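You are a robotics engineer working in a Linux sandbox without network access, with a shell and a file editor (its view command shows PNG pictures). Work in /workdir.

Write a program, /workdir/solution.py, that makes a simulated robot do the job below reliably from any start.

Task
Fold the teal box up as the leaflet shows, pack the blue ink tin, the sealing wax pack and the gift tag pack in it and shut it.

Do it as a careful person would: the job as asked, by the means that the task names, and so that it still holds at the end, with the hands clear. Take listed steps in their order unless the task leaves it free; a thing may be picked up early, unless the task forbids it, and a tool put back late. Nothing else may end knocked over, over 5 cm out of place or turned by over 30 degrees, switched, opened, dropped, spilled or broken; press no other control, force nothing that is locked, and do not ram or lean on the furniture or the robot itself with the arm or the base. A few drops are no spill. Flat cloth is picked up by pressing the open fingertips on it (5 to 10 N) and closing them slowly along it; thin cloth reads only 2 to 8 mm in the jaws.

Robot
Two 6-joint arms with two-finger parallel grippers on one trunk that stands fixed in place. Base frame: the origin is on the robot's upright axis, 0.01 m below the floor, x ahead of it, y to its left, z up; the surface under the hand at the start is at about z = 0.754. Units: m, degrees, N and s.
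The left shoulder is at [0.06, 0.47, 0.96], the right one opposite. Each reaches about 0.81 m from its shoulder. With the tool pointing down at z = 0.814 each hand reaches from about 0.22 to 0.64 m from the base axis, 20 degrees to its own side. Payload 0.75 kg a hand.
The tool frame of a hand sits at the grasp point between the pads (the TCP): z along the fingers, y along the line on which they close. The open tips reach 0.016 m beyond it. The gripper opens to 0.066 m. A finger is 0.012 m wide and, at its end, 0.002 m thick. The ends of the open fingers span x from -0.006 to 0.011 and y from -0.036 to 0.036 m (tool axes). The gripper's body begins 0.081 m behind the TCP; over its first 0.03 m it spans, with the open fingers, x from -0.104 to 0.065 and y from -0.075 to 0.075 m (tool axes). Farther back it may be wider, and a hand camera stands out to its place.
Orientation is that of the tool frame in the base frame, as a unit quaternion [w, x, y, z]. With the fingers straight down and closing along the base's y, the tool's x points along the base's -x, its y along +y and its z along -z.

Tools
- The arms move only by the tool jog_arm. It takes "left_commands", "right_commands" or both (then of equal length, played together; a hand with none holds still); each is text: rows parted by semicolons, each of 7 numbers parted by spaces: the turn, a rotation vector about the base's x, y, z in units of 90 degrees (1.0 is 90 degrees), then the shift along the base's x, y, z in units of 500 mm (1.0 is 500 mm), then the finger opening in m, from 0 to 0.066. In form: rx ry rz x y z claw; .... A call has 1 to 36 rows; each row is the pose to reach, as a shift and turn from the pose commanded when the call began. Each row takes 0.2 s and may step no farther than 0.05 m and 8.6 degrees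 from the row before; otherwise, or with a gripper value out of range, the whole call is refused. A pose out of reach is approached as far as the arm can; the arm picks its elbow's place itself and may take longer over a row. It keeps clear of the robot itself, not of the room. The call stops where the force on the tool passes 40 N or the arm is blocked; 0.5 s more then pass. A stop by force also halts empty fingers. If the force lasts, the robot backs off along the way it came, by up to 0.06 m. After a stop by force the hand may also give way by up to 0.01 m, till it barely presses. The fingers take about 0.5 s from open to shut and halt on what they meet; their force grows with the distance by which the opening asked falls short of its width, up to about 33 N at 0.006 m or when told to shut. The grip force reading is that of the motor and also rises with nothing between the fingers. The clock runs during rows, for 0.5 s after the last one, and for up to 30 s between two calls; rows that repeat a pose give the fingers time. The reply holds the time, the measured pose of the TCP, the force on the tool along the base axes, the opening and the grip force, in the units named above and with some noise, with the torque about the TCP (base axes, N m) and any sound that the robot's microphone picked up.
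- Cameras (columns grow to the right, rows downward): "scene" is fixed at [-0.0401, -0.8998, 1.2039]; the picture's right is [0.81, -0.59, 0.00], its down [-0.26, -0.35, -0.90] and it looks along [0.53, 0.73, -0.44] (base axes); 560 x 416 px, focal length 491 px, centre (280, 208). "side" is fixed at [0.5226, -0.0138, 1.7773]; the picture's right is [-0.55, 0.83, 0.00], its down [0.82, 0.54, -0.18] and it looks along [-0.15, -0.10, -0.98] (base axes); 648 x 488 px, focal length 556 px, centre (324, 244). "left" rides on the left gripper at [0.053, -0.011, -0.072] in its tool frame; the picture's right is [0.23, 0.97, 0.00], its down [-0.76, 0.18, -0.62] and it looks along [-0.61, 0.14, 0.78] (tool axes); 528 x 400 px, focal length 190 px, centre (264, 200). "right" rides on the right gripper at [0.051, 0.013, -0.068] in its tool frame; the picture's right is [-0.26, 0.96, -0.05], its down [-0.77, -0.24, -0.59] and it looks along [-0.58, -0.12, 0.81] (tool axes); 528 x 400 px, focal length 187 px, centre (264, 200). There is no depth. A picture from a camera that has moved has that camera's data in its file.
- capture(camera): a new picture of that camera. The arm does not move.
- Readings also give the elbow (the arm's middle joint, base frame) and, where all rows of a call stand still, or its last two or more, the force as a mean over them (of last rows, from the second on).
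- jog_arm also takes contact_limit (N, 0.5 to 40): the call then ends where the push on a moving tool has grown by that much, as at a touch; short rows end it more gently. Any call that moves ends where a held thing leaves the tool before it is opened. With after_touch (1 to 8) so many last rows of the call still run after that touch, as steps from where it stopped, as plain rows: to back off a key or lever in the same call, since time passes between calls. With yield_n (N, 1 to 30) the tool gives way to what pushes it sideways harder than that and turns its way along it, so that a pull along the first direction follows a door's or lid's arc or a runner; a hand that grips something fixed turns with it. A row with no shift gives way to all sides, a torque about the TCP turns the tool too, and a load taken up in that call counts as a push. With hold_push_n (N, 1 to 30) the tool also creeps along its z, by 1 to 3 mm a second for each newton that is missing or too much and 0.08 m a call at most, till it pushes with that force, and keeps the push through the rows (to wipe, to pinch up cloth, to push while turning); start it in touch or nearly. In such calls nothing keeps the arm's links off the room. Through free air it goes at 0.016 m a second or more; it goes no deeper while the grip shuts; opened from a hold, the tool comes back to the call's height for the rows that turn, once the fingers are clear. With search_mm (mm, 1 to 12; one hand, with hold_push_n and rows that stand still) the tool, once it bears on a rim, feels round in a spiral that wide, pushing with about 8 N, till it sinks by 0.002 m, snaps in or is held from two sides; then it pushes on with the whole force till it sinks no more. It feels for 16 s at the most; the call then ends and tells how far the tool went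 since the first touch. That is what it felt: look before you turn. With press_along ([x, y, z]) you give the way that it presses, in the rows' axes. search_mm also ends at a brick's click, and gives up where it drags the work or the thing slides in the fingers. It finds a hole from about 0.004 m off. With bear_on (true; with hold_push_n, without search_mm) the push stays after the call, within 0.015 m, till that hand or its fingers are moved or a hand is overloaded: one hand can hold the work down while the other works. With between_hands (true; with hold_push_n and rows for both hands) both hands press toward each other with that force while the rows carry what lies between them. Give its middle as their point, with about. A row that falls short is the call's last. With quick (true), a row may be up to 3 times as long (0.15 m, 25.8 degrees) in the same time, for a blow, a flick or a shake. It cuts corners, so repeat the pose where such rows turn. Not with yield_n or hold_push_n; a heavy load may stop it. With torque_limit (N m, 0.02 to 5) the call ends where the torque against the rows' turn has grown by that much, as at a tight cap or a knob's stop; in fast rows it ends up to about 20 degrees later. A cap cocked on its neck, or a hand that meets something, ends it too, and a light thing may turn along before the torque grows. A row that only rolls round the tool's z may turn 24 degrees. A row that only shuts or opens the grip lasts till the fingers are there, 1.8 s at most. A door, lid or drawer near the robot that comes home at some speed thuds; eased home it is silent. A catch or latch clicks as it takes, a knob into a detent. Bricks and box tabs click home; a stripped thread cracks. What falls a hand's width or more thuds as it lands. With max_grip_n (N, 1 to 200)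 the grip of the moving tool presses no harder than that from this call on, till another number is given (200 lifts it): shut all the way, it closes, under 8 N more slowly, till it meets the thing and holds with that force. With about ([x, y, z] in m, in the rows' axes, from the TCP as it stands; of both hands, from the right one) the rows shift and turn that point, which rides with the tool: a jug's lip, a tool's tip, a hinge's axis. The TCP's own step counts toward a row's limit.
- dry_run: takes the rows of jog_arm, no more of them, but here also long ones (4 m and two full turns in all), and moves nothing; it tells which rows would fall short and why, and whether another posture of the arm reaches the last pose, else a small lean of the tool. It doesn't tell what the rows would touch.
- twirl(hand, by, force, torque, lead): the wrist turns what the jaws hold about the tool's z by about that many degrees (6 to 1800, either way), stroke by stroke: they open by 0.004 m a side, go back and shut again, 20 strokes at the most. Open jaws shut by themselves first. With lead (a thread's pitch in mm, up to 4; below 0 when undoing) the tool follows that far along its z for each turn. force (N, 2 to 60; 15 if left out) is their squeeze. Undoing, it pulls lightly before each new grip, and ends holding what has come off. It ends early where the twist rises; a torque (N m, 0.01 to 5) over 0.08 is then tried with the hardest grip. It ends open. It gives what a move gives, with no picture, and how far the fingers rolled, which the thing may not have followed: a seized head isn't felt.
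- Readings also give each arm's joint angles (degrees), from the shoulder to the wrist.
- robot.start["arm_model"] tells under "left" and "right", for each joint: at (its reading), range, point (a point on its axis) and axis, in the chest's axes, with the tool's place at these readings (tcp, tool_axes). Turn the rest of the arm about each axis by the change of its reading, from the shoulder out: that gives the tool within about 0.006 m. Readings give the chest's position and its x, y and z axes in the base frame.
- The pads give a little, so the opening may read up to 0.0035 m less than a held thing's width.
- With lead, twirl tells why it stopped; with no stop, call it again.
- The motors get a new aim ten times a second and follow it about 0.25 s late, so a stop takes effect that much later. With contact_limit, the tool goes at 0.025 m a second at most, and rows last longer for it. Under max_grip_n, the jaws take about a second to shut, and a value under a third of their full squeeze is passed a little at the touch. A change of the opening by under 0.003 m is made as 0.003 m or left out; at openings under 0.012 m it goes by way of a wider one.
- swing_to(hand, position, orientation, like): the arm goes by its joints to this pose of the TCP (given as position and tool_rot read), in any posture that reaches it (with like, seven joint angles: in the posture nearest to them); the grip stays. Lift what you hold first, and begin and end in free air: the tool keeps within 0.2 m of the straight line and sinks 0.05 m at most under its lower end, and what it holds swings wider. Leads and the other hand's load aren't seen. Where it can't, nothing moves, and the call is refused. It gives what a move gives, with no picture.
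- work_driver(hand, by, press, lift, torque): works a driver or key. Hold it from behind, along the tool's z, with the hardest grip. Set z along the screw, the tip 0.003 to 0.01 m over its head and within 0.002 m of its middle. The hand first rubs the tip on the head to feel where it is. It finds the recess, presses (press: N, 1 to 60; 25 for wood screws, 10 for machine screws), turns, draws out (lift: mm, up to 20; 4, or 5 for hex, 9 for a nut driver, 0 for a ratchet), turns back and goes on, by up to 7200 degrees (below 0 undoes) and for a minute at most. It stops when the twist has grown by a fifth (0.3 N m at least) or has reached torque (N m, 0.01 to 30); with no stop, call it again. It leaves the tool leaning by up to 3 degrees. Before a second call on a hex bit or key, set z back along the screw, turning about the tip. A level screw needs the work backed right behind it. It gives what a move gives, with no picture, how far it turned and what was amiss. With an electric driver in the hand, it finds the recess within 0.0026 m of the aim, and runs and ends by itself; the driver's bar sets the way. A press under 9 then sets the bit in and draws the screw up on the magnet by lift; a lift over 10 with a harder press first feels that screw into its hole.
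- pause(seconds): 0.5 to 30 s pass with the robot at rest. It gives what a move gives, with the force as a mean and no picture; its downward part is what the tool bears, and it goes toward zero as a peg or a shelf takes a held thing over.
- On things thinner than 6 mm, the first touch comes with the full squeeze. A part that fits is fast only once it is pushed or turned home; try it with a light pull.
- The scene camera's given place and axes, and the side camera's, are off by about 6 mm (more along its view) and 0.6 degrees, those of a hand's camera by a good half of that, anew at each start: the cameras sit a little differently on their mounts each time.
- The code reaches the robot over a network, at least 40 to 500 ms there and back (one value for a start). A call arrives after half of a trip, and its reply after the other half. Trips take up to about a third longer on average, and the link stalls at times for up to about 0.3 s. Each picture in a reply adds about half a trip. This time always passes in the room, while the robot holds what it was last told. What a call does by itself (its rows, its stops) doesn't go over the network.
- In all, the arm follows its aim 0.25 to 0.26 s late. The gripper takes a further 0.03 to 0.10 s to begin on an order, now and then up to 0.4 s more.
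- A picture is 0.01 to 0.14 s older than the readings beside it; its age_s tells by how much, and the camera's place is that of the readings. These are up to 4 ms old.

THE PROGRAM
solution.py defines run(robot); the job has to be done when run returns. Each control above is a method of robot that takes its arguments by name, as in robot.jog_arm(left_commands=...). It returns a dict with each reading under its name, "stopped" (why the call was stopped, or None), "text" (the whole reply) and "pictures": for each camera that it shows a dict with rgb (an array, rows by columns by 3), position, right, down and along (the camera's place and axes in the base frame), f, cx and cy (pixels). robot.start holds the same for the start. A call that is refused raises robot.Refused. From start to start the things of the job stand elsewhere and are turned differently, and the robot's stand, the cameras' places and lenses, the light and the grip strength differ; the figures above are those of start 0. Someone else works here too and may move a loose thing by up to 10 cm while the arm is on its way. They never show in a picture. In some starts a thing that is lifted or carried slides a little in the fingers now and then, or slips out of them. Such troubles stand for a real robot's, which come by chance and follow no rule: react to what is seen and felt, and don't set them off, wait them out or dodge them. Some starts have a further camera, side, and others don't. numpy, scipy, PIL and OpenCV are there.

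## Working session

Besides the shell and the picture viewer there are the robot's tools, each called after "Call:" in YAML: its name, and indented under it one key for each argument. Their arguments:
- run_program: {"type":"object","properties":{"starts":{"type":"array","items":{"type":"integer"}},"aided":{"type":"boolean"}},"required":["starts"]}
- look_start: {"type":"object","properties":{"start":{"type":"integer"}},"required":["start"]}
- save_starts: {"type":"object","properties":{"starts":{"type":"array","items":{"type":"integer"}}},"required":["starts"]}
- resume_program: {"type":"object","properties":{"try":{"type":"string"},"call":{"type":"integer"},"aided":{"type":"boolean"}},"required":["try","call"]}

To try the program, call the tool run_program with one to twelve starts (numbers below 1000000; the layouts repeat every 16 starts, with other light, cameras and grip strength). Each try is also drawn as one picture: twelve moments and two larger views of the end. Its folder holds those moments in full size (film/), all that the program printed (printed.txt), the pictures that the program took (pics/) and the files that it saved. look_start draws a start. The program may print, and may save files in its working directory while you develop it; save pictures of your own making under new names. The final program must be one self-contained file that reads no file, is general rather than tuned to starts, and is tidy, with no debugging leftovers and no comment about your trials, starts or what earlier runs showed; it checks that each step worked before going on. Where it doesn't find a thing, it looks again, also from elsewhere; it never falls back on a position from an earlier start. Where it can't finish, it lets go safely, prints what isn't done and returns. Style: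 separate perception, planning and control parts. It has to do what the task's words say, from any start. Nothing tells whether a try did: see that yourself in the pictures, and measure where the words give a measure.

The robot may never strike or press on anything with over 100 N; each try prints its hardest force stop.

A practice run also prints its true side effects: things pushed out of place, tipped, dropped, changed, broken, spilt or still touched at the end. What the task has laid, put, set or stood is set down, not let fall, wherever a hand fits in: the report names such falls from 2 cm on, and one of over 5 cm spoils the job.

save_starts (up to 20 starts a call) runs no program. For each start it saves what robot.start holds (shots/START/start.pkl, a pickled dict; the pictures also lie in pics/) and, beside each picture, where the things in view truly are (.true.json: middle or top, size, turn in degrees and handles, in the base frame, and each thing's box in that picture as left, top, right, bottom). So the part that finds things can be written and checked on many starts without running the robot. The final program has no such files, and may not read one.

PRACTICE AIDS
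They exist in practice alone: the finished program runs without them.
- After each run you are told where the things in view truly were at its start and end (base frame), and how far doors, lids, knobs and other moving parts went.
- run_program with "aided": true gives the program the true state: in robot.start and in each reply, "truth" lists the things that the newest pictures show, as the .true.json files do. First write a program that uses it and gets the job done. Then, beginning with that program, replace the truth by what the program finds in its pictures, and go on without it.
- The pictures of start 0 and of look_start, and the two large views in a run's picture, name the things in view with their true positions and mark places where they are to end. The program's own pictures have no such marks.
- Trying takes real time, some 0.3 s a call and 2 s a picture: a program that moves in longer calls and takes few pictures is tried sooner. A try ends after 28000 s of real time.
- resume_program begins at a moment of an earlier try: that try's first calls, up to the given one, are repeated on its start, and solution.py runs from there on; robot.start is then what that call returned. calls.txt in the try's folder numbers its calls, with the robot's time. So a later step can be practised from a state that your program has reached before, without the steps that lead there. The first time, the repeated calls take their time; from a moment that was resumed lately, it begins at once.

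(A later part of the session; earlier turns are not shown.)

```bash
cd /workdir && cat src/a_geometry.py src/b_blank.py src/b_hand.py
```

```text
import re
from contextlib import suppress
from functools import partial
from itertools import product

import cv2
import numpy as np
from scipy.spatial.distance import cdist
from scipy.spatial.transform import Rotation

# ======================================================================================
# Geometry and kinematics
# ======================================================================================

MM = 0.001
EX, EY, EZ = np.eye(3)


def vec(*values):
    return np.array(values, float)


def unit(v):
    return np.asarray(v, float) / np.linalg.norm(v)


def rot(rotvec):
    """Rotation matrix of a rotation vector (radians)."""
    return cv2.Rodrigues(np.asarray(rotvec, float))[0]


def rotvec(matrix):
    return Rotation.from_matrix(matrix).as_rotvec()


def turn(axis, degrees):
    """Rotation about a unit axis. Like most helpers here, it also takes stacks of values."""
    x, y, z = axis
    k = np.array([[0, -z, y], [z, 0, -x], [-y, x, 0]])
    angle = np.radians(degrees)[..., None, None]
    return np.eye(3) + np.sin(angle) * k + (1 - np.cos(angle)) * (k @ k)


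def pose(rotation=None, position=None):
    """A 4 x 4 rigid transform."""
    t = np.zeros((np.shape(rotation)[:-2] or np.shape(position)[:-1]) + (4, 4)) + np.eye(4)
    if rotation is not None:
        t[..., :3, :3] = rotation
    if position is not None:
        t[..., :3, 3] = position
    return t


def shift(offset):
    return pose(None, offset)


def inverse(t):
    return np.linalg.inv(t)


def apply(t, points):
    """Points taken through a transform, or through each of a stack of them."""
    offset = t[..., :3, 3] if np.ndim(points) == 1 else t[..., None, :3, 3]
    return points @ t[..., :3, :3].swapaxes(-1, -2) + offset


def between(a, b, s):
    """The pose at the fraction s of the way from a to b."""
    r = rot(s * rotvec(b[:3, :3] @ a[:3, :3].T)) @ a[:3, :3]
    return pose(r, a[:3, 3] + s * (b[:3, 3] - a[:3, 3]))


def gap(a, b):
    """Distance (m) and angle (degrees) between two poses."""
    return (np.linalg.norm(a[:3, 3] - b[:3, 3]),
            np.degrees(np.linalg.norm(rotvec(b[:3, :3] @ a[:3, :3].T))))


def level_pose(x, y, z, yaw):
    return pose(turn(EZ, yaw), np.stack(np.broadcast_arrays(x, y, z), -1))


def polar(radius, degrees):
    return radius * vec(np.cos(np.radians(degrees)), np.sin(np.radians(degrees)))


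def bearing(v):
    return np.degrees(np.arctan2(v[1], v[0]))


def cut(a, b, step):
    """A line in pieces of at most that length, each as (middle, half of its vector)."""
    count = int(np.linalg.norm(b - a) / step) + 1
    return [(a + (b - a) * (k + 0.5) / count, (b - a) / (2 * count)) for k in range(count)]


class Solid:
    """Convex parts, given by the middles and half vectors of short pieces of their edges."""

    def __init__(self, points, halves, parts):
        self.points, self.halves, self.parts = points, halves, parts

    @staticmethod
    def of(prisms, step):
        """Each prism is a pair of rings of corners."""
        pieces, parts = [], []
        for low, high in prisms:
            edges = [*zip(low, high), *zip(low, np.roll(low, 1, 0)),
                     *zip(high, np.roll(high, 1, 0))]
            new = [piece for a, b in edges for piece in cut(a, b, step)]
            new += [(corner, np.zeros(3)) for corner in (*low, *high)]
            parts.append(len(pieces) + np.arange(len(new)))
            pieces += new
        return Solid(*np.array(pieces).transpose(1, 0, 2), parts)

    def placed(self, t):
        return Solid(apply(t, self.points), self.halves @ t[:3, :3].T, self.parts)

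    def blemishes(self, eye):
        return np.zeros((0, 4, 3))


def block(xs, ys, zs):
    """An upright prism between these limits."""
    ring = [(xs[0], ys[0]), (xs[1], ys[0]), (xs[1], ys[1]), (xs[0], ys[1])]
    return np.array([[(x, y, z) for x, y in ring] for z in zs], float)


class Kinematics:
    """One arm: waist, shoulder, elbow, forearm roll, wrist pitch, wrist roll (degrees)."""

    UPPER = vec(0.05955, 0, 0.3)
    FOREARM = 0.3
    HAND = 0.1997
    TOOL_AXES = np.array([[0, 0, 1.0], [0, 1, 0], [-1, 0, 0]])
    JOINTS = [0, 1, 3, 4, 5, 6]

    def __init__(self, model):
        self.shoulder = np.array(model["point"][1]) + vec(0, 0, 0.96)
        self.low, self.high = np.array(model["range"])[self.JOINTS].T

    def chain(self, q):
        """Tool pose, and a point on and the direction of each joint's axis."""
        q = np.moveaxis(q, -1, 0)
        waist = turn(EZ, q[0])
        elbow = self.shoulder + waist @ turn(EY, q[1]) @ self.UPPER
        fore = waist @ turn(EY, q[1] + q[2] - 90) @ turn(EX, q[3])
        wrist = elbow + fore @ EX * self.FOREARM
        hand = fore @ turn(EY, q[4]) @ turn(EX, q[5])
        shoulder = np.zeros_like(elbow) + self.shoulder
        return (pose(hand @ self.TOOL_AXES, wrist + hand @ EX * self.HAND),
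                np.stack([shoulder, shoulder, elbow, wrist, wrist, wrist], -2),
                np.stack([waist @ EZ, waist @ EY, waist @ EY, fore @ EX, fore @ EY, hand @ EX], -2))

    def forward(self, q):
        return self.chain(q)[0]

    def inverse(self, tool):
        """Joint angles with the elbow up and the wrist bent down."""
        hand = tool[..., :3, :3] @ self.TOOL_AXES.T
        x, y, z = np.moveaxis(tool[..., :3, 3] - hand @ EX * self.HAND - self.shoulder, -1, 0)
        upper, lean = np.linalg.norm(self.UPPER), np.arctan2(self.UPPER[0], self.UPPER[2])
        far = np.clip(np.sqrt(x * x + y * y + z * z), 0.05, upper + self.FOREARM - 1e-4)
        bend = np.arccos((far ** 2 - upper ** 2 - self.FOREARM ** 2) / (2 * upper * self.FOREARM))
        rise = np.arctan2(self.FOREARM * np.sin(bend), upper + self.FOREARM * np.cos(bend))
        q = np.degrees([np.arctan2(y, x), np.arctan2(np.hypot(x, y), z) - rise - lean, bend + lean])
        m = turn(EY, 90 - q[1] - q[2]) @ turn(EZ, -q[0]) @ hand
        twist, pitch, roll = np.degrees([np.arctan2(m[..., 1, 0], -m[..., 2, 0]),
                                         np.arccos(np.clip(m[..., 0, 0], -1, 1)),
                                         np.arctan2(m[..., 0, 1], m[..., 0, 2])])
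        return np.stack([*q, twist, pitch, (twist + roll + 180) % 360 - 180 - twist], -1)

# ======================================================================================
# The box blank (millimetres). The box frame stands on the table under the floor's middle;
# its y points to the front wall, its x to the far side wall.
# ======================================================================================

CARD = 3.0


class Panel:
    """A rigid piece of the blank: its flat outline and the crease that it hangs on."""

    def __init__(self, parent, crease, heading, depth, outline):
        self.parent, self.depth = parent, depth
        self.outline = np.array(outline, float)
        # x runs from the crease into the flat panel, y along the crease
        self.crease = pose(turn(EZ, heading), vec(*crease, CARD / 2) * MM)
        self.to_crease = inverse(self.crease)

    def folded(self, angle):
        return self.crease @ pose(turn(EY, -angle)) @ self.to_crease


def both_halves(half):
    return half + [(-x, y) for x, y in half[::-1]]


def make_panels():
    panels = {
        "floor": Panel(None, (0, 0), 0, 0, both_halves([(94, -81.6), (94, 81.6)])),
        "front wall": Panel("floor", (0, 81.6), 90, 52.9, both_halves([(94, 81.6), (94, 134.5)])),
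        "wall top": Panel("front wall", (0, 134.5), 90, 6.8,
                          both_halves([(91, 134.5), (91, 141.3)])),
        "inner wall": Panel("wall top", (0, 141.3), 90, 50.5,
                            both_halves([(90.8, 141.3), (87.5, 191.8)])),
        "back wall": Panel("floor", (0, -81.6), -90, 53.6,
                           both_halves([(93.5, -135.2), (93.5, -81.6)])),
        "lid": Panel("back wall", (0, -135.2), -90, 153,
                     both_halves([(89.3, -288.2), (89.3, -135.2)])),
        "lid flap": Panel("lid", (0, -288.2), -90, 43.8, both_halves([(73, -332), (83, -288.2)])),
    }
    ear = np.array([(96.8, 78.3), (145, 78.3), (144, 120), (135, 137.9), (96.8, 137.9)])
    wall = np.array([(94, -78.3), (146.5, -78.3), (146.5, 78.3), (94, 78.3)])
    wing = np.array([(89.3, -280), (133.5, -263), (133.5, -190), (129, -179), (120, -164),
                     (107, -149), (94, -140.5), (89.3, -139)])
    for side, s in (("far", 1), ("near", -1)):
        heading = 90 - 90 * s
        panels[side + " side"] = Panel("floor", (94 * s, 0), heading, 52.5, (wall * (s, 1))[::s])
        panels[side + " wing"] = Panel("lid", (89.3 * s, -222), heading, 44.2, (wing * (s, 1))[::s])
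        for end, e in (("front", 1), ("back", -1)):
            panels[f"{side} {end} ear"] = Panel(side + " side", (121 * s, 78.3 * e), 90 * e, 59.6,
                                                (ear * (s, e))[::s * e])
    return panels


PANELS = make_panels()
NAMES = list(PANELS)
FRONT = "front wall", "wall top", "inner wall"
TAB = np.array([(35, 191.8), (68, 191.8), (65, 194.8), (38, 194.8)])
SLOT = np.array([(33.7, 72.6), (69.2, 72.6), (69.2, 77), (33.7, 77)])


class Sheet:
    """The flat blank as points along its edges, and as a map of the panels (1 px = 1 mm)."""

    ORIGIN = vec(160, 340)

    def __init__(self):
        pieces = [(k, panel.outline) for k, panel in enumerate(PANELS.values())]
        pieces += [(NAMES.index(name), (outline * (s, 1))[::s])
                   for name, outline in (("inner wall", TAB), ("floor", SLOT)) for s in (1, -1)]
        self.map = np.full((550, 320), 255, np.uint8)
        for k, outline in pieces:
            cv2.fillConvexPoly(self.map, np.int32(np.round(outline + self.ORIGIN)), k)
        rows = [(piece, k, *middle, *half) for piece, (k, outline) in enumerate(pieces)
                for a, b in zip(outline, np.roll(outline, -1, 0)) for middle, half in cut(a, b, 7)]
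        rows = np.array(rows * 2)
        count = len(rows) // 2
        self.parts = [np.flatnonzero(rows[:, 0] == piece) for piece in range(len(pieces))]
        self.panel = rows[:, 1].astype(int)
        self.points = np.c_[rows[:, 2:4], np.repeat([0, CARD], count)] * MM
        self.halves = np.c_[rows[:, 4:6], np.zeros(2 * count)] * MM
        outward = np.cross(self.halves, EZ)
        self.outward = outward / np.linalg.norm(outward, axis=1, keepdims=True)
        self.lower_cut = np.flatnonzero(self.at(self.points + 2 * MM * self.outward)[:count] == 255)
        self.upper_cut = self.lower_cut + count

    def at(self, points):
        """Which panel lies at these flat coordinates (m)."""
        cell = np.clip(np.round(points[..., :2] / MM + self.ORIGIN), 0, (319, 549)).astype(int)
        return self.map[cell[..., 1], cell[..., 0]]


SHEET = Sheet()


class Box(Solid):
    """Where the blank is, and how far each crease is folded (degrees)."""

    def __init__(self, frame, angles=None):
        self.frame = frame
        self.angles = {**dict.fromkeys(NAMES[1:], 0.0), **(angles or {})}
        self.place = {"floor": frame}     # takes a panel's flat coordinates to the base frame
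        for name, angle in self.angles.items():
            self.place[name] = self.place[PANELS[name].parent] @ PANELS[name].folded(angle)
        self.places = np.array(list(self.place.values()))
        super().__init__(self.turned(SHEET.points) + self.places[SHEET.panel, :3, 3],
                         self.turned(SHEET.halves), SHEET.parts)

    def turned(self, vectors):
        return np.einsum("nij,nj->ni", self.places[SHEET.panel, :3, :3], vectors)

    def folded(self, angles):
        return Box(self.frame, {**self.angles, **angles})

    def moved(self, frame):
        return Box(frame, self.angles)

    def crease(self, name):
        """The frame of a panel's crease, fixed to the panel's parent."""
        return self.place[PANELS[name].parent] @ PANELS[name].crease

    def hides(self, points, eye):
        """Whether card lies between each of these points and the eye."""
        local = (np.vstack([points, eye]) - self.places[:, None, :3, 3]) @ self.places[:, :3, :3]
        start, ray = local[:, :-1], local[:, -1:] - local[:, :-1]
        way = (CARD / 2 * MM - start[..., 2]) / (ray[..., 2] + 1e-9)
        met = SHEET.at(start + way[..., None] * ray) == np.arange(len(NAMES))[:, None]
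        return (met & (way > 0.02) & (way < 1)).any(0)

    def blemishes(self, eye):
        """The cut edges and slots in sight from there, as quadrangles: they are not teal."""
        low, high = self.points[SHEET.lower_cut], self.points[SHEET.upper_cut]
        half = self.halves[SHEET.lower_cut]
        facing = (self.turned(SHEET.outward)[SHEET.lower_cut] * (eye - low)).sum(1) > 0
        quads = np.stack([low - half, low + half, high + half, high - half], 1)[facing]
        slots = [apply(self.frame, np.c_[SLOT * (s, 1), [CARD] * 4] * MM) for s in (1, -1)]
        quads = np.vstack([quads, slots])
        return quads[~self.hides(quads.mean(1), eye)]


class Kind:
    """A thing to pack: its usual size, the hue of its edges, and where in the box it goes."""

    def __init__(self, size, tint, slot):
        self.size, self.tint = vec(*size) * MM, vec(*tint)
        self.slot = level_pose(slot[0] * MM, slot[1] * MM, CARD * MM, slot[2])


PACKS = {"blue ink tin": Kind((70, 48, 18), (0, -1.6, 1.6), (-38, -30, 90)),
         "sealing wax pack": Kind((98, 30, 18), (1, -1, 0), (0, 31, 0)),
         "gift tag pack": Kind((80, 45, 18), (0, 1, -1), (38, -31, 90))}


class Pack(Solid):
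    """One of the things to pack. Its frame lies in its bottom, with x along its length."""

    def __init__(self, name, frame, size):
        self.name, self.frame, self.size = name, frame, size
        super().__init__(apply(frame, BRICK.points * size), (BRICK.halves * size) @ frame[:3, :3].T,
                         BRICK.parts)

    def moved(self, frame):
        return Pack(self.name, frame, self.size)


BRICK = Solid.of([block((-0.5, 0.5), (-0.5, 0.5), (0, 1))], 0.08)


# ======================================================================================
# The shape of a hand, in the tool frame
# ======================================================================================

OPEN = 0.066
TIP = shift(vec(3.6, 0, 16) * MM)     # the middle between the fingertips
FINGER_END = np.array([[(-1.3, 0.1, 16), (8.7, 0.2, 16), (8.4, 2, 16), (-1.3, 2, 16)],
                       [(-15.4, 4, -24), (19.5, 3.3, -24), (16.6, 19.3, -24), (-15, 19, -24)]]) * MM
FINGER_MIDDLE = np.array([FINGER_END[1], block((-28, 28), (4, 24), (-40, -40))[0] * MM])
FINGER_ROOT = block((-28, 28), (4, 24), (-72, -40)) * MM
HAND_BODY = Solid.of([block(*limits) * MM for limits in (
    ((-18, 18), (-73, 73), (-98, -72)),        # rail
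    ((18, 62), (-24, 24), (-100, -68)),        # camera
    ((-110, -38), (-25, 25), (-140, -95)),     # bracket
    ((-38, 38), (-38, 38), (-235, -95)))], 0.02)
SHELF = Solid.of([block((-0.1, 0.165), (-0.7, 0.7), (0.765, 0.822))], 0.02)     # of the trunk


class Fingers:
    """Both fingers, or parts of them, at any opening."""

    def __init__(self, prisms, step):
        self.shut = Solid.of([prism * (1, side, 1) for side in (1, -1) for prism in prisms], step)

    def at(self, width):
        shift = np.sign(self.shut.points) * EY * width / 2
        return Solid(self.shut.points + shift, self.shut.halves, self.shut.parts)


FINGERS = Fingers([FINGER_END, FINGER_MIDDLE, FINGER_ROOT], 0.015)
FINGER_ENDS = Fingers([FINGER_END], 0.002)


class HandPoints:
    """Points on the edges of a whole hand, or only on its corners."""

    def __init__(self, corners_only):
        solids = HAND_BODY, FINGERS.shut
        keep = ~np.vstack([solid.halves for solid in solids]).any(1) | (not corners_only)
        self.shut = np.vstack([solid.points for solid in solids])[keep] - TIP[:3, 3]
        self.spread = np.vstack([0 * HAND_BODY.points, np.sign(FINGERS.shut.points) * EY / 2])[keep]

    def at(self, mark):
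        return apply(mark.tip, self.shut + np.asarray(mark.width)[..., None, None] * self.spread)


HAND_CORNERS, HAND_EDGES = HandPoints(True), HandPoints(False)
```

```bash
cd /workdir && cat src/c_control.py src/e_plan.py exp/dev.py
```

```text
# ======================================================================================
# Control
# ======================================================================================

FAST, BRISK, WORK, SLOW = (0.04, 8), (0.012, 7), (0.008, 4), (0.004, 2.5)     # m, degrees a row


class Unfinished(Exception):
    """A step of the job could not be done."""


class Stopped(Exception):
    """A move was cut short; the hand now rests where it had got to."""


class Mark:
    """A waypoint: pose of the fingertips, opening, and the force that they bear down with."""

    def __init__(self, tip, width=OPEN, press=0.0):
        self.tip, self.width, self.press = tip, width, press

    def toward(self, other, s):
        return Mark(between(self.tip, other.tip, s), self.width + s * (other.width - self.width),
                    self.press + s * (other.press - self.press))

    def moved(self, t):
        return Mark(t @ self.tip, self.width, self.press)

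    def raised(self, height):
        return Mark(shift(height * EZ) @ self.tip, self.width)

    def opened(self, width):
        return Mark(self.tip, width, self.press)

    def pressed(self, press):
        return Mark(self.tip, self.width, press)


class Move:
    """A line of a script: one hand passes these waypoints, then holds still for some seconds."""

    def __init__(self, arm, *marks, speed=WORK, hold=0, grip=200):
        self.arm, self.marks, self.speed, self.hold, self.grip = arm, marks, speed, hold, grip


class Travel(Move):
    """A move by any way through free air; with no waypoint, to the hand's parking place."""


class Arm:
    """What is known of one arm: its calibration, its readings and its last command.

    All poses that come in or go out are true poses of the fingertips' middle.
    """

    SAG = vec(0, 0, 0.85, 0, 0, 0)                           # degrees per metre of lever
    STIFFNESS = np.radians([175, 245, 250, 60, 100, 20])     # N m per degree

    def __init__(self, name, start):
        self.name = name
        self.kin = Kinematics(start["arm_model"][name])
        self.side = np.sign(self.kin.shoulder[1])
        self.calibration = np.zeros(11)    # joint offsets, shift and tilt of the base
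        self.sense = np.zeros(6)           # which way each joint last moved, -1 to 1
        self.read(start)
        self.command = self.tool
        self.goal, self.goal_q = Mark(self.tip), self.q

    def read(self, reply):
        w, x, y, z = reply[self.name + "_tool_rot"]
        self.tool = pose(Rotation.from_quat([x, y, z, w]).as_matrix(),
                         reply[self.name + "_position"])
        self.q = self.kin.inverse(self.tool)
        self.opening = reply[self.name + "_width"]
        self.force = np.array(reply[self.name + "_contact_force"])

    def levers(self, q, point=vec(0, 0, -0.1)):
        """The lever about each joint of a weight at that point of the hand."""
        tool, points, axes = self.kin.chain(q)
        arm = apply(tool, point)[..., None, :] - points
        return axes[..., 1] * arm[..., 0] - axes[..., 0] * arm[..., 1]

    def base(self):
        r = rot(np.append(self.calibration[9:11], 0))
        return pose(r, self.kin.shoulder - r @ self.kin.shoulder + self.calibration[6:9])

    def true_tool(self, q):
        return self.base() @ self.kin.forward(q + self.calibration[:6] + self.SAG * self.levers(q))

    def ideal_tool(self, tip):
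        return inverse(self.base()) @ tip @ inverse(TIP)

    def joints_for(self, tip):
        """The motor angles that put the fingertips there."""
        q = self.kin.inverse(self.ideal_tool(tip))
        return q - self.calibration[:6] - self.SAG * self.levers(q)

    @property
    def tip(self):
        return self.true_tool(self.q) @ TIP

    def lag(self, q):
        """Where the soft joints rest against their aim: (mean, half width of the dead band)."""
        g = self.levers(q)
        shoulder, elbow = 4.95 * g[1] - 2.05 * g[2] - g[4], 2.0 * g[2] - 0.5 * g[4]
        return (vec(0, 0.05 + 0.61 * shoulder, elbow, 5 * g[3], 4 * g[4], 0),
                vec(0.28, 0.05 + 0.39 * shoulder, 0.15 + 0.65 * elbow, 0.15, 0.12, 0.35))

    def loaded_joints(self, mark):
        """The motor angles for a waypoint, with the joints wound up to give its force."""
        q = self.joints_for(mark.tip)
        return q + mark.press * self.levers(q, TIP[:3, 3]) / self.STIFFNESS

    def aim(self, mark):
        """The pose to command so that the fingertips come to rest at the waypoint."""
        q = self.loaded_joints(mark)
        self.sense = np.clip(self.sense + (q - self.goal_q) / 0.08, -1, 1)
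        self.goal, self.goal_q = mark, q
        mean, friction = self.lag(q)
        return self.kin.forward(q - mean + self.sense * friction)


class Hands:
    """Moves the arms along paths of fingertip poses."""

    MAX_ROWS = 36

    def __init__(self, robot):
        self.robot = robot
        self.arms = self.left, self.right = Arm("left", robot.start), Arm("right", robot.start)
        self.clicks = 0

    def other(self, arm):
        return self.right if arm is self.left else self.left

    def take(self, reply):
        for arm in self.arms:
            arm.read(reply)
        self.clicks += sum(line.count("click") for line in re.findall("heard:.*", reply["text"]))
        return reply

    def run(self, move):
        self.follow(move.arm, move.marks, move.speed, move.grip)
        if move.hold:
            self.take(self.robot.pause(seconds=move.hold))

    def settle(self, arm):
        """Take the present pose as the aim, so that the hand no longer bears on anything."""
        arm.goal_q, arm.sense = arm.q, np.zeros(6)
        self.set_command(arm, arm.aim(Mark(arm.tip, arm.goal.width).raised(0.003)))

    def set_command(self, arm, command):
        """Go by the joints; afterwards the commanded pose is known exactly."""
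        x, y, z, w = Rotation.from_matrix(command[:3, :3]).as_quat().tolist()
        readings = arm.kin.inverse(command) * np.where((1, 0, 0, 1, 0, 1), -arm.side, 1)
        with suppress(self.robot.Refused):
            for _ in range(3):
                if not self.take(self.robot.swing_to(
                        hand=arm.name, position=command[:3, 3].tolist(), orientation=[w, x, y, z],
                        like=np.insert(readings, 2, 0).tolist()))["stopped"]:
                    arm.command = command
                    return
        arm.command = arm.tool

    def follow(self, arm, marks, speed, grip=200):
        rows = self.rows(arm, marks, speed)
        while rows:
            rows = self.subdivided(arm.command, rows)
            batch = rows[:self.MAX_ROWS]
            text = "; ".join(self.written(arm.command, row) for row in batch)
            reply = self.take(self.robot.jog_arm(max_grip_n=grip, **{arm.name + "_commands": text}))
            stop = re.search(r"stopped in row (\d+)", reply["text"])
            done = int(stop.group(1)) if stop else len(batch)
            last, rows = rows[done - 1], rows[done:]
            arm.command = last.tip
            trouble = reply["stopped"] or ("out of reach" in reply["text"]) * "out of reach"
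            if "left the tool" in trouble:      # card that slid off a finger
                for each in (arm, self.other(arm)):
                    self.set_command(each, each.command)
            elif trouble:
                arm.goal = arm.goal.opened(last.width)
                for each in (arm, self.other(arm)):
                    self.settle(each)
                raise Stopped(trouble)

    @staticmethod
    def rows(arm, marks, speed):
        """The tool poses and openings to command."""
        rows = []
        for mark in marks:
            last = arm.goal
            distance, angle = gap(last.tip, mark.tip)
            distance = max(distance, abs(last.width - mark.width) / 1.5,
                           abs(last.press - mark.press) * MM)
            count = int(max(distance / speed[0], angle / speed[1])) + 1
            steps = [last.toward(mark, (k + 1) / count) for k in range(count)]
            rows += [Mark(arm.aim(step), step.width) for step in steps]
        return rows

    @staticmethod
    def subdivided(command, rows):
        """The same rows, with more between those that step too far."""
        more = []
        for last, row in zip([Mark(command, rows[0].width)] + rows, rows):
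            distance, angle = gap(last.tip, row.tip)
            count = int(max(distance / 0.049, angle / 8.5)) + 1
            more += [last.toward(row, (k + 1) / count) for k in range(count)]
        return more

    @staticmethod
    def written(command, row):
        turned = rotvec(row.tip[:3, :3] @ command[:3, :3].T) / (np.pi / 2)
        shifted = (row.tip[:3, 3] - command[:3, 3]) / 0.5
        return " ".join("%.6f" % v for v in (*turned, *shifted, np.clip(row.width, 0, OPEN)))


# ======================================================================================
# Planning: where the hands can go, and where the box has to be for that
# ======================================================================================

DOWN = np.diag([-1.0, 1, -1])      # fingers down, closing along y
REACH = 0.598                      # from the shoulder to the wrist
TRUNK = vec(0.182, 0.836)          # a hand stays ahead of this x or above this z
STRAIGHT_WRIST = 9                 # degrees; with less bend the wrist can't follow a path
AMPLE = 0.025                      # more leeway than this is no better


def wrist_offset(arm, tip):
    return apply(arm.ideal_tool(tip), -arm.kin.HAND * EZ) - arm.kin.shoulder


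def leeway(arm, mark, room, low_things=True):
    """How far (m) a waypoint is from the arm's limits, the robot's trunk and the room's things."""
    q, points = arm.loaded_joints(mark), HAND_CORNERS.at(mark)
    told = HAND_CORNERS.at(Mark(arm.kin.forward(q) @ TIP, mark.width))
    clear = [(told[..., ::2] - TRUNK).max(-1),
             (points[..., ::2] - TRUNK).max(-1) + 0.015,
             np.linalg.norm((points - arm.kin.shoulder)[..., :2], axis=-1) - 0.12,
             room.clearance(points, low_things),
             np.where(points[..., 2] < room.z + 0.01, room.to_edge[Grid.cells(points)], 1)]
    return np.min([np.min(clear, (0, -1)),
                   REACH - np.linalg.norm(wrist_offset(arm, mark.tip), axis=-1),
                   0.004 * (np.minimum(q - arm.kin.low, arm.kin.high - q).min(-1) - 2),
                   0.002 * (q[..., 4] - STRAIGHT_WRIST)], 0)


class Plan:
    """One way to do a step: its script, and what speaks against it (as metres of leeway)."""

    def __init__(self, script, cost=0.0, limit=AMPLE):
        first = script[0]
        roll = first.arm.joints_for(first.marks[0].tip)[5] - first.arm.q[5]
        self.script, self.arm, self.cost = script, first.arm, cost + 1e-5 * abs(roll)
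        self.limit = min(limit, self.between_hands() - 0.012)

    def between_hands(self):
        least, near = 1.0, {}
        for move in self.script:
            near.pop(move.arm, None)
            for other, mark in product(near.values(), move.marks):
                least = min(least, cdist(HAND_EDGES.at(other), HAND_EDGES.at(mark)).min())
            if move.marks:
                near[move.arm] = move.marks[-1]
        return least

    def tightest(self, room, displacement):
        """The least leeway with the box displaced so, and the arm and waypoint that have it."""
        found = []
        for arm in {move.arm for move in self.script}:
            marks = [mark for move in self.script if move.arm is arm for mark in move.marks]
            values = leeway(arm, stacked(marks).moved(displacement), room)
            found.append((values.min(), arm, marks[values.argmin()]))
        return min(found, key=lambda entry: entry[0])


def stacked(marks):
    return Mark(np.array([mark.tip for mark in marks]), np.array([mark.width for mark in marks]),
                np.array([[mark.press] for mark in marks]))


STAY = np.eye(4)[None], vec(AMPLE), vec(0)


def displacements(box, room):
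    """Where the box could be slid to: the transforms, its leeway there, and their cost."""
    x, y, yaw = np.mgrid[0.25:0.5:0.005, -0.38:0.08:0.02, -20:31:5].reshape(3, -1)
    moves = level_pose(x, y, room.z, yaw) @ inverse(box.frame)
    outline = box.points[SHEET.lower_cut[::3]]
    points = apply(moves, outline)
    corners = apply(moves @ box.frame, np.c_[PANELS["floor"].outline, np.zeros(4)] * MM)
    halfway = room.clearance((points + outline) / 2).min(1) - min(0, room.clearance(outline).min())
    limit = np.min([2 * room.clearance(points).min(1) - 0.006,
                    np.where(halfway < 0, halfway, 1),
                    points[..., 0].min(1) - 0.15,
                    room.to_edge[Grid.cells(points)].min(1) + 0.06,
                    room.to_edge[Grid.cells(corners)].min(1) - 0.015], 0)
    cost = 0.008 + 0.03 * np.linalg.norm(points - outline, axis=-1).mean(1)
    return [np.concatenate([stay, new[limit > 0]]) for stay, new in zip(STAY, (moves, limit, cost))]


def choose(plans, room, options=STAY):
    """The best pair of a plan and a displacement of the box, and its leeway.

    Each pair has an upper bound on its leeway. The most promising one is checked in full; if it
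    falls short, its tightest waypoint lowers that plan's bounds for all displacements.
    """
    moves, limit, cost = options
    bound = np.minimum.outer([plan.limit for plan in plans], limit)
    cost = np.add.outer([plan.cost for plan in plans], cost)
    while True:
        worth = np.interp(bound, (-1, 0, 0.01, AMPLE), (-5, 0, 0.01, 0.016)) - cost
        p, m = np.unravel_index(worth.argmax(), worth.shape)
        least, arm, mark = plans[p].tightest(room, moves[m])
        if least > bound[p, m] - 1e-6:
            return plans[p], moves[m], bound[p, m]
        bound[p] = np.minimum(bound[p], leeway(arm, mark.moved(moves), room))
        bound[p, m] = least


def within_reach(arm, tip):
    """The pose, drawn toward the shoulder if it is too far."""
    wrist = wrist_offset(arm, tip)
    excess = np.hypot(*wrist[:2]) - np.sqrt(max((REACH - 0.002) ** 2 - wrist[2] ** 2, 0))
    return shift(-max(excess, 0) * unit(wrist * (1, 1, 0))) @ tip


def route(arm, goal, tops, load=np.zeros((0, 3))):
    """Waypoints to a goal: straight by the joints, but lifted over what stands in the way.

    load holds points of what the hand carries, in the frame of the fingertips.
    """
    first, last = arm.joints_for(arm.goal.tip), arm.joints_for(goal.tip)
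    count = int(np.max(np.abs(last - first) / (15, 15, 20, 30, 30, 30))) + 1
    tips = arm.true_tool(np.linspace(first, last, 6 * count + 1)) @ TIP
    points = np.concatenate([HAND_EDGES.at(Mark(tips)), apply(tips, load)], 1)
    lacks = (cv2.dilate(tops, disc(4))[Grid.cells(points)] + 0.01 - points[..., 2]).max(1)
    lifts = np.array([lacks[max(6 * k - 5, 0):6 * k + 6].max() for k in range(count + 1)])
    lifts = np.minimum(np.maximum.accumulate(lifts), np.maximum.accumulate(lifts[::-1])[::-1])
    marks = [Mark(within_reach(arm, shift(max(lift, 0) * EZ) @ tip), goal.width)
             for lift, tip in zip(lifts, tips[::6])]
    return [marks[0].opened(arm.goal.width)] * int(lifts[0] > 0) + marks[1:] + [goal]


def leaning(arm, target, lean):
    """The turn that leans a hand at this place toward its shoulder."""
    return turn(unit(np.cross(EZ, arm.kin.shoulder - target)), lean)


def gaze(axes, target, height):
    """The pose with these axes whose camera, that much higher, has the target in clear view."""
    ray = axes @ vec(-0.25, 0, 1)
    return pose(axes, target + ray * height / ray[2]) @ shift(vec(-0.052, 0, 0.07)) @ TIP


def survey_poses(arm, frame):
    """Views of the blank and its surroundings in very different postures of the arm."""
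    # target (mm in the box frame), roll, lean, lean to the side, height of the camera
    table = {"right": [(0, 0, 50, 0, 0, 300), (110, -80, 50, 15, -15, 300),
                       (70, -400, 10, 10, 0, 320), (0, -200, -50, 0, 0, 200),
                       (60, -240, -140, 0, 0, 180), (80, 40, -80, 0, 15, 180),
                       (-50, 60, 0, -15, 0, 180), (0, -20, 140, 35, 0, 200),
                       (-50, -230, 120, 0, 10, 180), (70, -110, 80, 25, -25, 190)],
             "left": [(0, 100, 70, 15, 0, 300), (120, 230, 50, 15, -15, 300),
                      (40, 380, 30, 5, 0, 340), (0, 150, -25, 0, 0, 240),
                      (0, 110, -25, 35, 0, 180), (-50, 130, -110, 10, 0, 190),
                      (40, 90, -110, 35, 10, 190), (0, 140, 150, 15, 0, 200),
                      (-40, 150, 65, 0, 15, 180), (50, 80, 65, 35, -15, 180)]}
    for x, y, roll, lean, sideways, height in table[arm.name]:
        target = apply(frame, vec(x, y, 0) * MM)
        axes = (turn(EZ, bearing(target - arm.kin.shoulder)) @ turn(EY, -lean)
                @ turn(EX, arm.side * sideways) @ turn(EZ, arm.side * roll) @ DOWN)
        tip = within_reach(arm, gaze(axes, target, height * MM))
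        tip[0, 3] = max(tip[0, 3], 0.25)
        yield Mark(tip)


def viewpoints(arms, room, frame, height, spread):
    """An arm, and two poses that show it a frame's origin from either side along its x."""
    target, best = frame[:3, 3], []
    for arm, lean, roll in product(arms, range(0, 41, 8), (90, -90, 55, -55, 125, -125)):
        axes = leaning(arm, target, lean) @ turn(EZ, bearing(frame[:3, 0]) + roll) @ DOWN
        tips = [gaze(axes, target + s * spread * frame[:3, 0], height) for s in (1, -1)]
        tips.sort(key=lambda tip: gap(tip, arm.goal.tip)[0])
        worth = (min(0.01, leeway(arm, Mark(np.array(tips)), room).min()) - 1e-4 * lean
                 - 1e-5 * abs(arm.joints_for(tips[0])[5] - arm.q[5]) - 0.001 * (abs(roll) != 90))
        best.append((worth, arm, [Mark(within_reach(arm, tip)) for tip in tips]))
    return max(best, key=lambda entry: entry[0])[1:]


# ---- development harness (not part of the final program)
import pickle, os, time, glob, traceback
np.set_printoptions(precision=1,suppress=True,linewidth=200)
import builtins
def print(*a,**k):
    with open('log.txt','a') as f: builtins.print(*a,file=f,**k)
class Rec:
    def __init__(self, robot):
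        self._r=robot; self.start=robot.start; self.Refused=robot.Refused; self.n=self.bad=0; self.truth={}
        self._f=open('log.pkl','wb'); self._dump('start',{},robot.start); self.last=robot.start
    def _dump(self,name,kw,r):
        self.now={t['name'].replace('teal box ','').replace('left','far').replace('right','near').replace('lid wing','wing'):t for t in r.get('truth') or []}; self.truth.update(self.now)
        q=dict(r); q['pictures']={k:{a:b for a,b in v.items() if a!='rgb' or name=='start'} for k,v in r.get('pictures',{}).items()}
        pickle.dump((self.n,name,kw,q,None),self._f); self._f.flush()
    def note(self,kind,data): pickle.dump((self.n,kind,{},{},data),self._f); self._f.flush()
    def __getattr__(self,name):
        f=getattr(self._r,name)
        def g(**kw):
            self.n+=1
            try: r=f(**kw)
            except self.Refused as e: print(self.n,'REFUSED',name,str(e)[:200]); raise
            self._dump(name,kw,r); self.last=r; self.bad+='out of reach' in r['text']
            if self.bad==6: self.bad+=1; raise RuntimeError('too many out of reach')
            for l in r['text'].split('\n'):
                if any(k in l for k in ('stopped','out of reach','heard')): print('   !',self.n,l.replace('approached as far as the arm can','').split(';')[0].split('(the readings')[0][:150],flush=True)
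            return r
        return g
REF={'teal box':('centre',0,0),'back wall':('pivot',0,-81.6),'front wall':('pivot',0,81.6),'far side':('pivot',94,0),'near side':('pivot',-94,0),'inside':('top',0,-1.8)}
def short(n): return ''.join(w[0] for w in n.split()).upper() if ' ' in n and 'wing' not in n else n[0]+'wing' if 'wing' in n else n
def true_frame(T,z):
    pts=[(complex(*r[1:])/1000,complex(*T[n][r[0]][:2])) for n,r in REF.items() if n in T]
    if len(pts)<2: return None
    a,b=np.array(pts).T
    ang=np.angle(np.sum((b-b.mean())*np.conj(a-a.mean()))+(0.004*np.exp(1j*np.radians(T['teal box']['yaw']+180)) if 'teal box' in T else 0)); o=b.mean()-a.mean()*np.exp(1j*ang)
    return pose(rot(EZ*ang),[o.real,o.imag,z])
_track=track; _choose=choose; J=None; VERBOSE=set(); SNAP=set(); STOP_AFTER=None
def track(views,box,unsure):
    new,met=_track(views,box,unsure); r=J.robot; r.note('track',(len(views),box.frame,box.angles,unsure,new.frame,new.angles,met))
    B=true_frame(r.now,box.frame[2,3]); d=inverse(box.frame)@new.frame; s='  %d met %.2f moved %.0f %.0f %.0f'%(r.n,met,*(d[:2,3]*1000),bearing(d[:2,0]))
    if B is not None: e=inverse(B)@new.frame; s+=' err %.0f %.0f %.1f'%(*(e[:2,3]*1000),bearing(e[:2,0]))
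    for n,a in new.angles.items():
        t=r.truth.get(n,{}).get('now',np.nan)
        if n in unsure[0] or (abs(a-t)>7 and n in r.now): s+=' %s %.0f/%.0f'%(short(n),a,t)
    print(s,flush=True); return new,met
def choose(plans,room,options=STAY):
    p,m,l=_choose(plans,room,options); F=m@J.box.frame
    print(' [%s%d %.0f%s]'%(p.arm.name[0],plans.index(p),l*1000,'' if np.allclose(m,np.eye(4)) else ' -> %.0f %.0f %.0f'%(*(F[:2,3]*1000),bearing(F[:2,0]))),end=''); return p,m,l
_run=Hands.run; shown={}
def say(label,arm=None):
    r=J.robot; s=''
    for n,t in r.now.items():
        if 'now' in t and abs(shown.get(n,0)-t['now'])>1.2: shown[n]=t['now']; s+=' %s=%.0f'%(short(n),t['now'])
    B=true_frame(r.now,J.box.frame[2,3])
    if B is not None: d=inverse(J.box.frame)@B; s+=' | box %.0f %.0f %.0f'%(*(d[:2,3]*1000),bearing(d[:2,0]))+(' tilt %s'%r.now['teal box']['tilt'] if r.now.get('teal box',{}).get('tilt') else '')
    if arm: R=J.box.frame[:3,:3].T; s+=' | %s e %.0f %.0f %.0f w%.0f g%.0f F %.0f %.0f %.0f'%(arm.name[0],*(R@(arm.tip-arm.goal.tip)[:3,3]*1000),arm.opening*1000,r.last.get(arm.name+'_grasp_force',0),*(R@arm.force))
    print('    ',r.n,label,s,flush=True)
def _vrun(self,move):
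    _run(self,move)
    if any(v in J.label for v in SNAP): J.robot.capture(camera='scene')
    if any(v in J.label for v in VERBOSE): say('',move.arm)
Hands.run=_vrun
def plain(o,skip): return {k:((v.tip,v.width,v.press) if isinstance(v,Mark) else v) for k,v in o.__dict__.items() if k not in skip}
def key(r): return '%.1f_%.3f'%(r['t'],r['left_position'][0]+r['right_position'][1])
def checkpoint(k):
    r=J.hands.take(J.robot.pause(seconds=0.5))
    pickle.dump(dict(k=k,n=J.robot.n,arms=[plain(a,('kin',)) for a in J.hands.arms],eyes=[plain(e,('arm',)) for e in J.eyes.values()],box=(J.box.frame,J.box.angles),room=J.room.__dict__,
        packs={n:p and (p.frame,p.size) for n,p in J.packs.items()}),open('state_%s.pkl'%key(r),'wb')); print('MARK call',J.robot.n,'t',r['t'],flush=True)
def run(robot):
    global J
    robot=Rec(robot); k=0
    if robot.start.get('t',0)>0:
        st=pickle.load(open(sorted(glob.glob('/workdir/runs/*/state_%s.pkl'%key(robot.start)))[-1],'rb')); k=st['k']; robot.n=st['n']
        z=pickle.load(open('/workdir/shots/0/start.pkl','rb')); robot.start={'arm_model':z['arm_model'],**robot.start,'pictures':z['pictures']}
        J=Job(robot)
        for a,d,e in zip(J.hands.arms,st['arms'],st['eyes']): a.__dict__.update(d); a.goal=Mark(*a.goal); J.eyes[a].__dict__.update(e)
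        J.box=Box(*st['box']); J.room=Room.__new__(Room); J.room.__dict__.update(st['room']); J.packs={n:p and Pack(n,*p) for n,p in st['packs'].items()}
    else: J=Job(robot)
    try:
        for k,(J.label,step) in list(enumerate(J.steps()))[k:]:
            print('==',J.label,end=': '); step()
            if k==0: print('z %.4f'%J.room.z,[(n[:4],p and (p.frame[:2,3]*1000).round()) for n,p in J.packs.items()])
            checkpoint(k+1)
            if STOP_AFTER and STOP_AFTER in J.label: break
    except Exception as e: print('\nFAILED',traceback.format_exc()[-700:] if not isinstance(e,Unfinished) else e)
    J.let_go(); builtins.print(J.label,'|',open('log.txt').read()[-120:])
```

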